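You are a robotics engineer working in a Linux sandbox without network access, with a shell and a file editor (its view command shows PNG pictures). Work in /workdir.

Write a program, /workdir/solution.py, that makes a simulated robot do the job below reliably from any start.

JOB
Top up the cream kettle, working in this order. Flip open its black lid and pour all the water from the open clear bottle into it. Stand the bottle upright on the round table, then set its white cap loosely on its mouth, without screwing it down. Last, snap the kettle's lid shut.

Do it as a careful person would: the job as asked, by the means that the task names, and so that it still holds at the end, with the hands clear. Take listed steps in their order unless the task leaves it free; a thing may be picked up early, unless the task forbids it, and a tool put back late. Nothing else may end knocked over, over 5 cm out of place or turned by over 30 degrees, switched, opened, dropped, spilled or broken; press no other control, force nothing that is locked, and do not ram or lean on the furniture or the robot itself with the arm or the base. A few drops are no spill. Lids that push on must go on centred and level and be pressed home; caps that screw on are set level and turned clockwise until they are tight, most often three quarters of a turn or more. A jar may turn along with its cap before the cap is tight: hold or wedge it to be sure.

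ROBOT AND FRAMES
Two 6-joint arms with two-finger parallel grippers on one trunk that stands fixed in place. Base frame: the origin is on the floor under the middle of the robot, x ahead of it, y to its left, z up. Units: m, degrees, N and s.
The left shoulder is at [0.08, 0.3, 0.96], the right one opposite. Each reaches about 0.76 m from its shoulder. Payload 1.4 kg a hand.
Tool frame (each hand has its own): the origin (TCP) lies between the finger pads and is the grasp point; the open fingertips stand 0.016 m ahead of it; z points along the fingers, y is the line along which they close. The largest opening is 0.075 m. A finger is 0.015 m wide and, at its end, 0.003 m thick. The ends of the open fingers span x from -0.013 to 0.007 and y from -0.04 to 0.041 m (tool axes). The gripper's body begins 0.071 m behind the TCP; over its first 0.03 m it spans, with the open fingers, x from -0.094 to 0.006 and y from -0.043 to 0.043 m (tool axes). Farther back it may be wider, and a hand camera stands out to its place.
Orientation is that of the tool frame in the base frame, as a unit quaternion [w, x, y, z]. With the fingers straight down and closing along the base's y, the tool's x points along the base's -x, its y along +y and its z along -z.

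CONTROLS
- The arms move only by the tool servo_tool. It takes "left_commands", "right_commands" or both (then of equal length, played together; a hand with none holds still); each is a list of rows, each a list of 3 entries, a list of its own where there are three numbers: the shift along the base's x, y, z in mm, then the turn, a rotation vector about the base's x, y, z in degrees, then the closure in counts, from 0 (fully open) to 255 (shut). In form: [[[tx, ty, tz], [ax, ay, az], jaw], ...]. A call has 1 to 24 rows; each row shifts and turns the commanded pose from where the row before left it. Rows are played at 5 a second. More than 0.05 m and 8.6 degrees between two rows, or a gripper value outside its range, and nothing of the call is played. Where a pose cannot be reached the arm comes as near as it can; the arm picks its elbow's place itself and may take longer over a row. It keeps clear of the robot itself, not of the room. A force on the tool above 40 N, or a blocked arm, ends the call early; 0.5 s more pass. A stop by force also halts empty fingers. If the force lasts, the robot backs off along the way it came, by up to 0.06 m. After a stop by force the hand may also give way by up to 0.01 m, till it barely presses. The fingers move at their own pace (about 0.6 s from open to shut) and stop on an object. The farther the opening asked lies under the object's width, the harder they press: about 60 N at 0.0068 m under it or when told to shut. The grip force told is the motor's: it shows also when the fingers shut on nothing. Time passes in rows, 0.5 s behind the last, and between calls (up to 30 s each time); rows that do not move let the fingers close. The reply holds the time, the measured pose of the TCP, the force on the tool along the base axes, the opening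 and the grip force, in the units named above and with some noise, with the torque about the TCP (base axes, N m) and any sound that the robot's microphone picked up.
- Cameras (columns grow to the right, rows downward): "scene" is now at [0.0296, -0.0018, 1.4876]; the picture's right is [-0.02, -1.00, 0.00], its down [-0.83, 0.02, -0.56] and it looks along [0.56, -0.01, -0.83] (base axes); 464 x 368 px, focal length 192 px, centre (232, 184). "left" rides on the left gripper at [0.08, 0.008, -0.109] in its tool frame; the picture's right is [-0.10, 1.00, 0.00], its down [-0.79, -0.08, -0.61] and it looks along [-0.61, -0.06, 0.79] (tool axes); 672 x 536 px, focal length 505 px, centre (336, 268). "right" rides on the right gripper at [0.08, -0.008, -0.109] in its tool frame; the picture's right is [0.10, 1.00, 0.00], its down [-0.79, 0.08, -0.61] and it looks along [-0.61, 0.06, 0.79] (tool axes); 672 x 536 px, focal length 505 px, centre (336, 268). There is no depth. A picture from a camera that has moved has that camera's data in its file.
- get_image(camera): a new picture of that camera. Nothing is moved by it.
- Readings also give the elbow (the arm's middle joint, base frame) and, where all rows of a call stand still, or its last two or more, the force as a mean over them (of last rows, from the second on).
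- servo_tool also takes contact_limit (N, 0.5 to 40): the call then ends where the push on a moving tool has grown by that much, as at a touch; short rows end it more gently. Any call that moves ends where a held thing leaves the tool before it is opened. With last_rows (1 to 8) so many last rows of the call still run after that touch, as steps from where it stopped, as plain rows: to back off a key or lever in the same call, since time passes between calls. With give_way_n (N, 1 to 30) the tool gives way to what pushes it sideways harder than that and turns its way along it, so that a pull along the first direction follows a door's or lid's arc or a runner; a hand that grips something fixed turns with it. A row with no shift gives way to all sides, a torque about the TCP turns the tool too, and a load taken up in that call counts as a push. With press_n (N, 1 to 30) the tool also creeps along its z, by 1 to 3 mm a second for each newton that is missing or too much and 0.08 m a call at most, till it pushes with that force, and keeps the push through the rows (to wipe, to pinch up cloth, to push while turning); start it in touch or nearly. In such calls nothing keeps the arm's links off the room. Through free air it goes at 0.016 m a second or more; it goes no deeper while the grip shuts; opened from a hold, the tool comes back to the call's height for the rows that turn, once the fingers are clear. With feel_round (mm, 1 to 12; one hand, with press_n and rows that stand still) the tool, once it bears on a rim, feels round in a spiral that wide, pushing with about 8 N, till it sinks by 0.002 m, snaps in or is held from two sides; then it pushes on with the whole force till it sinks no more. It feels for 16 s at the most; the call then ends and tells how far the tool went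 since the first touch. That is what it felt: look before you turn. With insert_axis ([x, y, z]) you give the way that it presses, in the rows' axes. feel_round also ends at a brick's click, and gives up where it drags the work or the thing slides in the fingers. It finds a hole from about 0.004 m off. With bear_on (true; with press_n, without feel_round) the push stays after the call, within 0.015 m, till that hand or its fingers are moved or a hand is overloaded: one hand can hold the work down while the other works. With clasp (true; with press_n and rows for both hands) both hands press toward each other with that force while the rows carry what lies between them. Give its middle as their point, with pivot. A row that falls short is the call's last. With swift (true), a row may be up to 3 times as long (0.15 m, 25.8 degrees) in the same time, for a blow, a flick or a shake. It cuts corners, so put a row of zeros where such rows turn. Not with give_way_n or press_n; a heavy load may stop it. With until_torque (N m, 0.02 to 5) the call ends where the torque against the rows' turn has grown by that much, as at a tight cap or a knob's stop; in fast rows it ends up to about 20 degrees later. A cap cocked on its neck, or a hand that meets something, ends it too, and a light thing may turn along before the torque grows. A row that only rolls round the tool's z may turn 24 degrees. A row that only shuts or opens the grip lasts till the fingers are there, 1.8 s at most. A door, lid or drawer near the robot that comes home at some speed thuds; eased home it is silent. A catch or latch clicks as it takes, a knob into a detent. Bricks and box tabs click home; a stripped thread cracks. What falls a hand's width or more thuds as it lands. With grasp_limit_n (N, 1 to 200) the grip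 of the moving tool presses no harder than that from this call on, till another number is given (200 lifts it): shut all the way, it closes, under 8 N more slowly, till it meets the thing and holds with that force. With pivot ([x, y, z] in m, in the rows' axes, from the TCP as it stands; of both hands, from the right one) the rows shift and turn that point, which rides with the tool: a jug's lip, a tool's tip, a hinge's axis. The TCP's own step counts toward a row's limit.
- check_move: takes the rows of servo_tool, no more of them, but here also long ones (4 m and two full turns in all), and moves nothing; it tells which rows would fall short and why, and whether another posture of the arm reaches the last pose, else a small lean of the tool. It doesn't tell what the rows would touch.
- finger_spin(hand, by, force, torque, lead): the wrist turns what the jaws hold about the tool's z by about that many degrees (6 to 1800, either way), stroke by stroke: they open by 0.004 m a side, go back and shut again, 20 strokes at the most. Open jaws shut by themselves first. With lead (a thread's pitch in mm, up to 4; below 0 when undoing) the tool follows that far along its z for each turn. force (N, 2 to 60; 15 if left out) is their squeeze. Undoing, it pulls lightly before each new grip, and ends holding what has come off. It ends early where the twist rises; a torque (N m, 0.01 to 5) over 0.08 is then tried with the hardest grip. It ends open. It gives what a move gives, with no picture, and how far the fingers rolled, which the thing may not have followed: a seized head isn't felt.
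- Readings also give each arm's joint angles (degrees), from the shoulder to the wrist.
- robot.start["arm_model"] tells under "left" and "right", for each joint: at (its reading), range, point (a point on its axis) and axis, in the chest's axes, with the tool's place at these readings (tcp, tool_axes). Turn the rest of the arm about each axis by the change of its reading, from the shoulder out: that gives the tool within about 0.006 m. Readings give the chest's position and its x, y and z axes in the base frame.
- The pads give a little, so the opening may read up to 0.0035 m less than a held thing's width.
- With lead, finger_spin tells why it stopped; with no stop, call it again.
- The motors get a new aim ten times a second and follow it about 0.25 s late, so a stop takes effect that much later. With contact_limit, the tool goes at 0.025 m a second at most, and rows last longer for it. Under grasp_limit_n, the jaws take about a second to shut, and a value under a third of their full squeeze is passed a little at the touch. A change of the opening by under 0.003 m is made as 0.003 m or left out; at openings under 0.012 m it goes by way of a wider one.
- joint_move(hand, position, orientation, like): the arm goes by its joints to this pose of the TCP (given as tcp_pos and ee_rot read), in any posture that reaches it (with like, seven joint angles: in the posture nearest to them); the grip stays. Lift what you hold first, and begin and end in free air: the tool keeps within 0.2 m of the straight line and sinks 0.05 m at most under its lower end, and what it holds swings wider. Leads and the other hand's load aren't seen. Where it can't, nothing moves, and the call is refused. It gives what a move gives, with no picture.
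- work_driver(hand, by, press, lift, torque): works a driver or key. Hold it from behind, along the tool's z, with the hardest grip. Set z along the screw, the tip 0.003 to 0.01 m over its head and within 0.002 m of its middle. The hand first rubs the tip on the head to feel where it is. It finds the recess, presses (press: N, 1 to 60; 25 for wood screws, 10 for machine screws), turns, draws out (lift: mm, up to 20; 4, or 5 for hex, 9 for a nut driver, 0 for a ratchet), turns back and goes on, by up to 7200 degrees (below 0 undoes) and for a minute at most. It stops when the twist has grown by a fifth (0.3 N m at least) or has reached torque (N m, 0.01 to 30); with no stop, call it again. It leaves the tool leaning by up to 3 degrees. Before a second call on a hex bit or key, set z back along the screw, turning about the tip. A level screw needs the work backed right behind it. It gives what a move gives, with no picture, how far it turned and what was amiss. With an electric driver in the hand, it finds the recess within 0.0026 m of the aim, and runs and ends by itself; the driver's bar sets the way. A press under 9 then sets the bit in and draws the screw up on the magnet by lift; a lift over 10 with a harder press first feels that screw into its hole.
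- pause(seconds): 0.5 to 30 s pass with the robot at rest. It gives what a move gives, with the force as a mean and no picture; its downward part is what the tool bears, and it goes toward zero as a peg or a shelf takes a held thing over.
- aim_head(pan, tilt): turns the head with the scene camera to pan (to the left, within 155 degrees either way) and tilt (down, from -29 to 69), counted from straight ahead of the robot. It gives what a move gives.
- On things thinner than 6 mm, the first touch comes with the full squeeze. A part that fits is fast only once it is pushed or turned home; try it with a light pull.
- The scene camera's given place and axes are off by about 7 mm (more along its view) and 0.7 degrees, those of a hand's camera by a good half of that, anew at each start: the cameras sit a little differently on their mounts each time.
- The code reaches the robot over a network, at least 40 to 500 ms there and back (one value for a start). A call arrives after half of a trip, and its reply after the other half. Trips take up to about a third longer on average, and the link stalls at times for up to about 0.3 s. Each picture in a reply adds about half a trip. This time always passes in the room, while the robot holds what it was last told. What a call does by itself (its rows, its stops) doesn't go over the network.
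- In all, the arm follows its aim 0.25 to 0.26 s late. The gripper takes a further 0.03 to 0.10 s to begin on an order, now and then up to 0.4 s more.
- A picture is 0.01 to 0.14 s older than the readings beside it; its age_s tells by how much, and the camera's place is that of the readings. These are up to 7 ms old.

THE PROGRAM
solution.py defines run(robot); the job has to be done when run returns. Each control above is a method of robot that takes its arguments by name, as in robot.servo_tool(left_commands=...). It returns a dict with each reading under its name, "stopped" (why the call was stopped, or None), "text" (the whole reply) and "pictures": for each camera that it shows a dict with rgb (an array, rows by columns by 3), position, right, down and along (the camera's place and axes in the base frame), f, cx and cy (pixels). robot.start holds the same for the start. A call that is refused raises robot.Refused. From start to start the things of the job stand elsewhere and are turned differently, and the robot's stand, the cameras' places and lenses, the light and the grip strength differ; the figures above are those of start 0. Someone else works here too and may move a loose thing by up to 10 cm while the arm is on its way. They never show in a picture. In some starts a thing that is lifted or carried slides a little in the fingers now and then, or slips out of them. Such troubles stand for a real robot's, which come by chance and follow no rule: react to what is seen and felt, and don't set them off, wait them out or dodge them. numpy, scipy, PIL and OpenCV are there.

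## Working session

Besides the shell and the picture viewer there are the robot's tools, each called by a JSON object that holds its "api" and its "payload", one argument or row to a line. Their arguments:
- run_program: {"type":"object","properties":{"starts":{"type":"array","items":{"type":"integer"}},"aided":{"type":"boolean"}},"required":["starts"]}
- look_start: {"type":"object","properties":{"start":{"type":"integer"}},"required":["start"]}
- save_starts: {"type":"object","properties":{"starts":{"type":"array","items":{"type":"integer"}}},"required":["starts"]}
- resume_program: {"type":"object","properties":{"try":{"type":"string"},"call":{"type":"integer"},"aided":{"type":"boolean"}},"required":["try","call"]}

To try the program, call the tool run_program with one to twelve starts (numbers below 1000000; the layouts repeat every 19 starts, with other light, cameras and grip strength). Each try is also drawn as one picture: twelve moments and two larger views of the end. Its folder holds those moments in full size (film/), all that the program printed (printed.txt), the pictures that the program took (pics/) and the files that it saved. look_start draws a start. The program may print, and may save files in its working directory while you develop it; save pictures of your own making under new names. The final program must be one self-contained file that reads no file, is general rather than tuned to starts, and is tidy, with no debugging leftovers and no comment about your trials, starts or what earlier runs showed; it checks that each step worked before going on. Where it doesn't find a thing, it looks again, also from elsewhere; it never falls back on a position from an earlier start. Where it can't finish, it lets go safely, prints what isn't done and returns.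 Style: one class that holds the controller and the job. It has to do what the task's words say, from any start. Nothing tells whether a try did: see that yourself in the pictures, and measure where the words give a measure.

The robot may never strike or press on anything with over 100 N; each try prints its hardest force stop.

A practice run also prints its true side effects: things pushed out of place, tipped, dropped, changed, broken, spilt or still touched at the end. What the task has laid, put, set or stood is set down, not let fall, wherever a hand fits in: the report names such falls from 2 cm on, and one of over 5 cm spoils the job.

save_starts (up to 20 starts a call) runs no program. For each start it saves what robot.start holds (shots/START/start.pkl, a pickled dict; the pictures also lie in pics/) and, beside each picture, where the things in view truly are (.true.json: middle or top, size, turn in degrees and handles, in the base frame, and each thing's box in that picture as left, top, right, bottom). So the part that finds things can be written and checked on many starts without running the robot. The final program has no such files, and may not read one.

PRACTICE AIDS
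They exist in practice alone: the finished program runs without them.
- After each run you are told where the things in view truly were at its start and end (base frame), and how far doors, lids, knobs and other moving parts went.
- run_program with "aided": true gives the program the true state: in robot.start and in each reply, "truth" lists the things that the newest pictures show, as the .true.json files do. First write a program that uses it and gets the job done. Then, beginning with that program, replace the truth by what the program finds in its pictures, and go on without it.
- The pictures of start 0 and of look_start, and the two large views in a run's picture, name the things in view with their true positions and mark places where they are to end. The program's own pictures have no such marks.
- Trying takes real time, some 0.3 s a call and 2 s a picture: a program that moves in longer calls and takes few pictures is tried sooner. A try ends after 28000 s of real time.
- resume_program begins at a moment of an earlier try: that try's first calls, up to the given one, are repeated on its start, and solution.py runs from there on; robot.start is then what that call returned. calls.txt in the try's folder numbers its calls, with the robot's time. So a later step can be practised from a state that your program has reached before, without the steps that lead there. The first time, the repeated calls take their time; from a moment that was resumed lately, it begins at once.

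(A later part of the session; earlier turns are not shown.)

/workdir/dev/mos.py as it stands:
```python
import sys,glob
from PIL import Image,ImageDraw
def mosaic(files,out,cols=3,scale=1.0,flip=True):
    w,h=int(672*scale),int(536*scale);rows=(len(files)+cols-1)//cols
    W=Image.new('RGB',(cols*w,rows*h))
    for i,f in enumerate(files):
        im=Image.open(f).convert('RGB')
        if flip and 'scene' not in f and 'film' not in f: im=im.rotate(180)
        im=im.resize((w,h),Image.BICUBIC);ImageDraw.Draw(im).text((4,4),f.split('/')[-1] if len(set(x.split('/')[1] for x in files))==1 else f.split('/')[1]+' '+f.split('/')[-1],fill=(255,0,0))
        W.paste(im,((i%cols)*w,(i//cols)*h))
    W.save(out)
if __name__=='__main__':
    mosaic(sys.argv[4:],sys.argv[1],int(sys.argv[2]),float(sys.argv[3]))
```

{"api": "run_program", "payload": {
  "starts": [5,0],
  "aided": true
}}

```text
start 5: the program ran to its end; ended at 64 s after 35 calls; force stops 0; side effects: none; picture: runs/010_start5/film.png
truly, at the start (base frame, m): kettle lid middle [0.551, 0.132, 0.919], turned to -0.0 degrees (shut 0.0, open 82.0); berry squeeze bottle middle [0.538, -0.138, 0.807], turned -5.0 degrees; kettle middle [0.559, 0.159, 0.818], turned 73.0 degrees; second bistro table top top [0.58, 0.0, 0.72], turned 0.0 degrees; berry squeeze bottle cap middle [0.42, -0.186, 0.745], turned 0.0 degrees; kettle switch middle [0.659, 0.153, 0.742], turned to -0.0 degrees (shut 0.0, open 14.0)
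truly, at the end (base frame, m): kettle lid middle [0.55, 0.133, 0.919], turned to -0.0 degrees (shut 0.0, open 82.0); berry squeeze bottle middle [0.538, -0.138, 0.807], turned -5.0 degrees; kettle middle [0.559, 0.159, 0.818], turned 73.0 degrees; second bistro table top top [0.58, 0.0, 0.72], turned 0.0 degrees; berry squeeze bottle cap middle [0.42, -0.186, 0.745], turned 0.0 degrees
truly, parts that move: kettle lid turns from 0 (shut) to 82 (open) degrees: -0 at the start, -0 to 82 on the way, -0 at the end; kettle switch turns from 0 (shut) to 14 (open) degrees: -0 at the start, -0 to -0 on the way, 0 at the end

start 0: the program crashed; ended at 38 s after 13 calls; force stops 0; side effects: none; picture: runs/010_start0/film.png
truly, at the start (base frame, m): kettle lid middle [0.533, 0.156, 0.919], turned to -0.0 degrees (shut 0.0, open 82.0); berry squeeze bottle middle [0.57, -0.023, 0.807], turned -56.0 degrees; kettle middle [0.56, 0.148, 0.818], turned -14.0 degrees; second bistro table top top [0.58, -0.05, 0.72], turned 0.0 degrees; berry squeeze bottle cap middle [0.42, -0.086, 0.745], turned 0.0 degrees; kettle switch middle [0.56, 0.049, 0.742], turned to -0.0 degrees (shut 0.0, open 14.0)
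truly, at the end (base frame, m): kettle lid middle [0.533, 0.156, 0.919], turned to -0.0 degrees (shut 0.0, open 82.0); berry squeeze bottle middle [0.57, -0.023, 0.807], turned -56.0 degrees; kettle middle [0.56, 0.148, 0.818], turned -14.0 degrees; second bistro table top top [0.58, -0.05, 0.72], turned 0.0 degrees; berry squeeze bottle cap middle [0.42, -0.086, 0.745], turned 0.0 degrees; kettle switch middle [0.56, 0.049, 0.742], turned to -0.0 degrees (shut 0.0, open 14.0)
truly, parts that move: kettle lid turns from 0 (shut) to 82 (open) degrees: -0 at the start, -0 to -0 on the way, -0 at the end; kettle switch turns from 0 (shut) to 14 (open) degrees: -0 at the start, -0 to -0 on the way, -0 at the end
Traceback (most recent call last):
  File "solution.py", line 1138, in run
    h=j.open_lid();j.doubt('lid',[0,0,0,0,3,0]);j.inspect(h,'kettle',.19,.33);j.park(h);j.look('scene');j.mark('open')
  File "solution.py", line 1031, in open_lid
    self.approach(hand, "kettle", plan.poses[1], (0.07, 0.03))
    ~~~~~~~~~~~~~^^^^^^^^^^^^^^^^^^^^^^^^^^^^^^^^^^^^^^^^^^^^^
  File "solution.py", line 917, in approach
    self.sweep(hand, [goal], 0.012)
    ~~~~~~~~~~^^^^^^^^^^^^^^^^^^^^^
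  File "solution.py", line 804, in sweep
    raise Failure("a move is out of reach")
<run_path>.Failure: a move is out of reach
```

```bash
cd /workdir && cat runs/010_start5/trace.txt runs/010_start0/trace.txt | grep -v " pic " | cut -c1-220
```

```text
#1 t2.1 servo_tool left n5 p[0.367 0.339 0.98 ] F[-1.4 -0.8 -3.1] T[ 0.02 -0.06  0.04] w0.0751 g0.1   
#2 t3.9 servo_tool left n6 p[0.361 0.38  1.09 ] F[-0.4 -0.1 -3.8] T[ 0.03 -0.08 -0.02] w0.0751 g0.1   
#3 t5.5 servo_tool right n5 p[ 0.368 -0.339  0.979] F[ 2.7 -0.7 -0.7] T[-0.03  0.02  0.01] w0.0751 g0.1   
#4 t7.3 servo_tool right n6 p[ 0.361 -0.38   1.09 ] F[ 2.5 -0.7  1.8] T[0.04 0.03 0.08] w0.0751 g0.0   
FIX cap
   plan [('left', np.float64(2.99), array([-23.,  15., 118., -17.,   7.,  -4.]), array([  8.,  33., 116., -55., -52., -88.]))] 0.1s
#6 t12.0 servo_tool left n9 p[0.417 0.214 0.986] F[-0.5  0.7  0.6] T[0.06 0.05 0.09] w0.0751 g0.0   
   look left ('kettle',) table:0.63 bottle:0.84 kettle:0.69 lid:0.69 | jump left 5.8/2.4 table 3.3/0.0 kettle 3.7/0.7 lid 3.7/0.7 bottle 2.9/0.0 | err kettle[-4.  1.  0.] bottle[-7.  2.  0.] cap[-0. -0.  0.] lid 0.0 -0.0
   plan [('left', np.float64(3.0), array([-21.,  16., 117., -17.,  -0.,   0.]), array([  8.,  37., 115., -66., -53., -92.]))] 0.1s
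#8 t15.5 servo_tool left n8 p[0.48  0.14  0.974] F[ 4.7 -0.4  0.9] T[ 0.1   0.08 -0.06] w0.0751 g0.1   
   look left ('kettle',) lid:0.55 | jump left 3.1/0.4 | err kettle[-5.  0.  0.] bottle[-7.  2.  0.] cap[0. 0. 0.] lid 0.0 -0.0
#10 t17.7 servo_tool left n6 p[0.51  0.128 0.958] F[-5.   2.  -0.3] T[ 0.    0.06 -0.01] w0.0751 g0.0   
   off before [ 4.196  0.576 -2.916  0.44   0.549 -0.199] base [-3.972  2.109 -2.494]
#11 t18.9 servo_tool left n3 p[0.516 0.126 0.963] F[-2.9  2.3 -0.2] T[-0.06  0.05 -0.02] w0.0751 g0.0   
   off after [-3.592  0.213  0.846 -0.238 -0.138  0.026] base [ 2.261 -0.622  2.858]
   look left ('kettle',) lid:0.62 | jump | err kettle[-5.  0.  0.] bottle[-7.  2.  0.] cap[0. 0. 0.] lid 0.0 -0.0
#13 t21.1 servo_tool left n6 p[0.54  0.117 0.949] F[-4.1  1.3  0. ] T[-0.03  0.09  0.  ] w0.0751 g0.1   
   off before [-2.006  0.038 -0.357 -0.339  0.198  0.128] base [ 0.536 -0.161  1.96 ]
#14 t22.1 servo_tool left n2 p[0.542 0.116 0.951] F[-1.1  1.   2. ] T[ 0.05  0.07 -0.01] w0.0751 g0.1   
#15 t23.1 servo_tool left n2 p[0.541 0.116 0.948] F[-0.2 -0.8  1.7] T[0.09 0.06 0.02] w0.0751 g0.0   
#16 t24.1 servo_tool left n2 p[0.54  0.116 0.948] F[0.5 0.  1. ] T[-0.04 -0.01  0.01] w0.0751 g0.0   
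   off after [-1.618 -0.585  0.863  0.06  -0.43   0.069] base [ 1.184 -1.071  1.076]
#17 t28.5 servo_tool left n2 p[0.541 0.118 0.948] F[ 0.4 -1.9  2.1] T[0.08 0.14 0.1 ] w0.0231 g16.6   
#18 t33.9 servo_tool left n24 p[0.564 0.209 0.997] F[-4.2 -2.9  2.1] T[ 0.08 -0.12  0.06] w0.0231 g16.4   
#19 t34.7 servo_tool left n1 p[0.564 0.209 0.997] F[-3.4 -2.5  2.1] T[ 0.02 -0.12  0.02] w0.0228 g16.1   
#20 t35.9 servo_tool left n2 p[0.565 0.214 0.995] F[-3.4 -1.   2.4] T[ 0.07 -0.1   0.01] w0.05 g0.1   
#21 t37.9 servo_tool left n7 p[0.529 0.27  0.983] F[ 3.7  0.5 -1.2] T[0.01 0.03 0.01] w0.05 g0.0   
#22 t39.1 servo_tool left n2 p[0.529 0.27  0.983] F[ 2.7  0.1 -2.4] T[ 0.    0.05 -0.01] w0.0748 g0.1   
#23 t43.0 servo_tool left n16 p[0.42  0.175 1.039] F[ 1.8 -1.2  0.2] T[-0.05 -0.08  0.08] w0.0748 g0.0   
   look left ('kettle',) table:0.40 bottle:0.72 kettle:0.79 | jump | err kettle[-5.  0.  0.] bottle[-7.  2.  0.] cap[-0. -0.  0.] lid 82.0 82.0
#25 t46.4 servo_tool left n8 p[0.366 0.379 1.092] F[ 3.3 -1.2  0. ] T[ 0.08 -0.08  0.03] w0.0748 g0.0   
   look scene () table:0.85 kettle:0.76 lid:0.48 bottle:0.65 cap:0.38 | jump cap 2.7/0.0 | err kettle[-5.  0.  0.] bottle[-7.  2.  0.] cap[-3.  0.  0.] lid 82.2 82.0
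== open after call 26
#27 t50.1 servo_tool left n9 p[0.426 0.206 1.023] F[-4.7  1.9 -3. ] T[0.03 0.   0.04] w0.0748 g0.0   
   look left ('kettle',) table:0.42 bottle:0.71 kettle:0.77 | jump left 1.4/0.1 | err kettle[-5.  0.  0.] bottle[-7.  2.  0.] cap[-3.  0.  0.] lid 82.2 82.0
#29 t52.8 servo_tool left n2 p[0.428 0.204 1.023] F[-1.5  0.7 -1.2] T[0.07 0.   0.03] w0.0 g43.4   
#30 t54.9 servo_tool left n7 p[0.536 0.219 1.015] F[-4.7  0.8 -1.2] T[0.06 0.08 0.03] w0.0 g42.7   
   off before [ 7.616 -0.37   2.397 -0.224  1.153  0.05 ] base [-3.009  0.665 -7.375]
#31 t56.1 servo_tool left n3 p[0.54  0.218 1.021] F[-3.7  0.5 -2.3] T[ 0.08 -0.01  0.02] w0.0 g42.9   
   off after [ 0.368 -0.316  1.508  0.053 -0.082  0.001] base [ 0.762 -0.603 -1.251]
#32 t60.5 servo_tool left n19 p[0.513 0.195 1.05 ] F[ 0.2 -0.7 -2.6] T[-0.01 -0.02  0.03] w0.0 g43.5  click heard: click
#33 t61.9 servo_tool left n2 p[0.512 0.196 1.053] F[-1.3 -0.1 -2. ] T[-0.03 -0.06  0.05] w0.0751 g0.0   
#34 t63.8 servo_tool left n6 p[0.418 0.174 1.049] F[-7.   3.2 -4.8] T[-0.05 -0.08 -0.05] w0.0751 g0.0   
   look left ('kettle',) table:0.35 bottle:0.72 kettle:0.76 lid:0.54 | jump | err kettle[-5. -0.  0.] bottle[-7.  1.  0.] cap[-3.  0.  0.] lid 0.0 -0.0
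#1 t2.1 servo_tool left n5 p[0.368 0.338 0.98 ] F[-1.4  0.  -3.7] T[ 0.07 -0.06 -0.01] w0.075 g0.0   
#2 t3.9 servo_tool left n6 p[0.358 0.379 1.09 ] F[-2.  -1.1 -4.3] T[ 0.01 -0.01 -0.04] w0.075 g0.0   
#3 t5.5 servo_tool right n5 p[ 0.368 -0.344  0.977] F[ 1.8  1.2 -1.4] T[-0.03  0.   -0.05] w0.075 g0.0   
#4 t7.4 servo_tool right n6 p[ 0.36  -0.381  1.091] F[4.8 0.9 4. ] T[-0.05  0.09  0.  ] w0.075 g0.0   
FIX cap
   plan [('right', np.float64(2.92), array([ 41.,  41.,  85., -15.,  15.,  -5.]), array([33., 56., 42., 25., 34., 17.])), ('left', np.float64(2.95), array([-24.,  17., 146., -68.,   6.,  44.]), array([-23.,  17., 128., -
#6 t18.6 servo_tool right n14 p[0.45  0.023 0.977] F[-5.2 -5.2 -2.3] T[-0.02  0.01 -0.04] w0.075 g0.1   
   look right ('kettle',) table:0.84 bottle:0.52 kettle:0.70 lid:0.73 | jump right 3.8/1.3 table 7.4/0.0 kettle 7.6/0.4 lid 7.6/0.4 bottle 7.4/0.0 | err kettle[ 2. -3.  0.] bottle[-1. -5.  0.] cap[-0. -0.  0.] lid 0.0 -0
#8 t23.0 servo_tool right n14 p[ 0.366 -0.378  1.095] F[2.5 0.3 1.6] T[ 0.02 -0.03  0.01] w0.075 g0.1   
#9 t25.2 servo_tool left n8 p[0.409 0.229 0.985] F[0.3 0.4 2.2] T[0.03 0.07 0.  ] w0.075 g0.1   
   look left ('kettle',) table:0.86 bottle:0.83 cap:0.57 kettle:0.54 lid:0.93 | jump left 2.8/8.3 table 2.0/0.0 kettle 1.3/0.7 lid 1.3/0.7 bottle 2.0/0.0 cap 2.4/0.0 | err kettle[ 1. -3.  0.] bottle[ 1. -4.  0.] cap[-1. 
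#11 t28.5 servo_tool left n8 p[0.362 0.38  1.091] F[-2.9 -0.6 -5.9] T[-0.05 -0.1  -0.08] w0.075 g0.1   
   plan [('left', np.float64(3.0), array([-17.,   9., 126., -19.,  -0.,   0.]), array([-17.,  36.,  57.,  57.,  -2.,  -1.])), ('right', np.float64(2.85), array([ 48.,  40., 106., -50.,  -4., -45.]), array([ 42.,  39.,  9
#12 t38.2 servo_tool right n18 p[0.425 0.134 0.959] F[-0.4 -3.1  1.5] T[0.07 0.04 0.02] w0.075 g0.0   
   look right ('kettle',) bottle:0.63 kettle:0.82 lid:0.77 | jump right 5.8/0.5 table 2.2/0.0 kettle 1.4/0.2 lid 1.4/0.2 bottle 2.1/0.0 cap 2.2/0.0 | err kettle[ 2. -2.  0.] bottle[ 2. -3.  0.] cap[ 1. -2.  0.] lid 0.0 -
```

View /workdir/runs/010_start5/film.png

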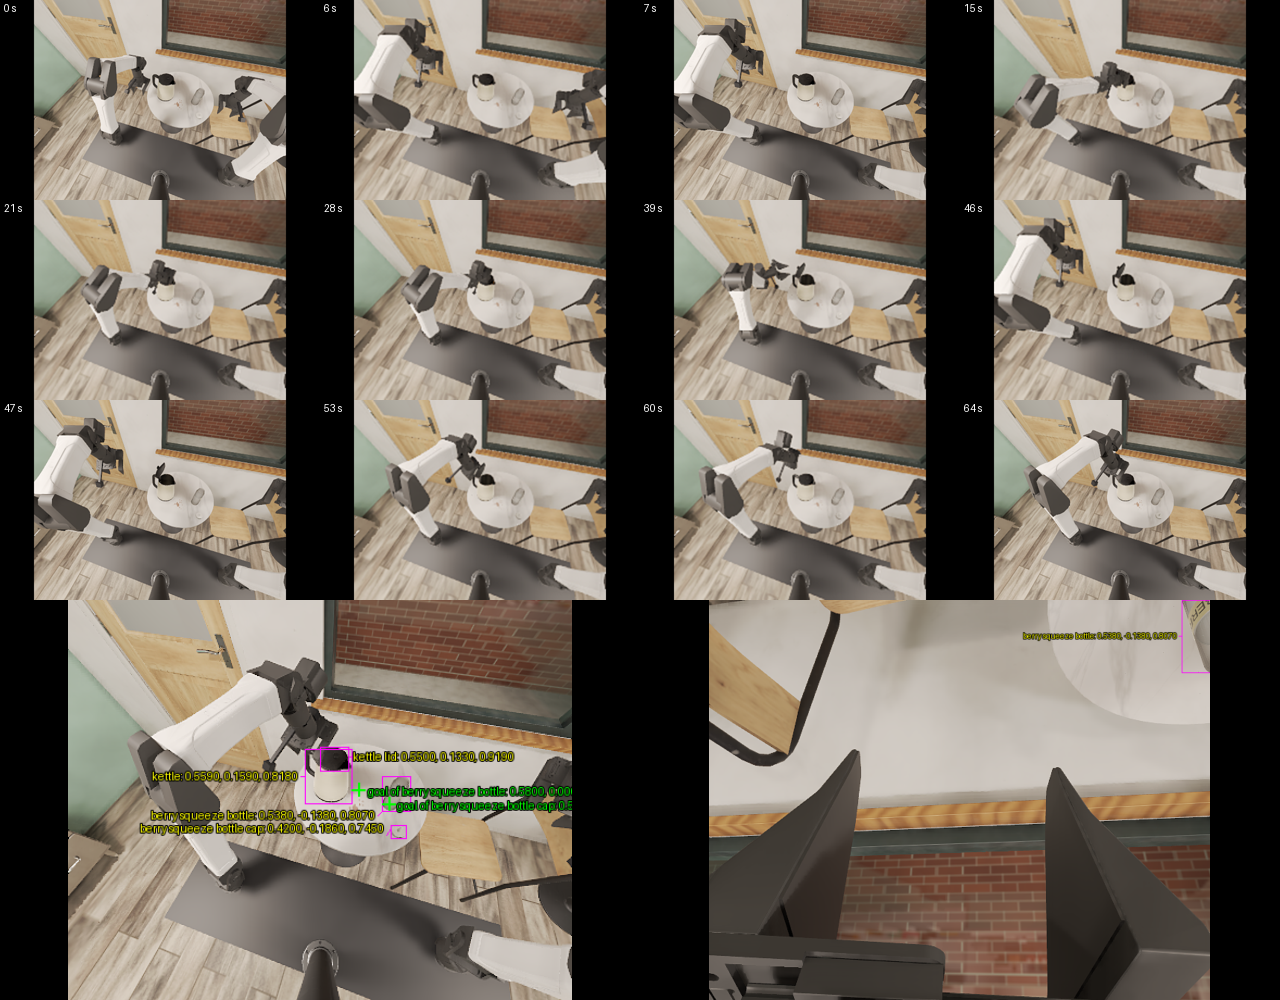

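```bash
cd /workdir && python3 dev/mos.py pics/m.png 3 1 runs/010_start5/ov_0{09,12,24,26,28,35}*.jpg
```

```text
(no output)
```

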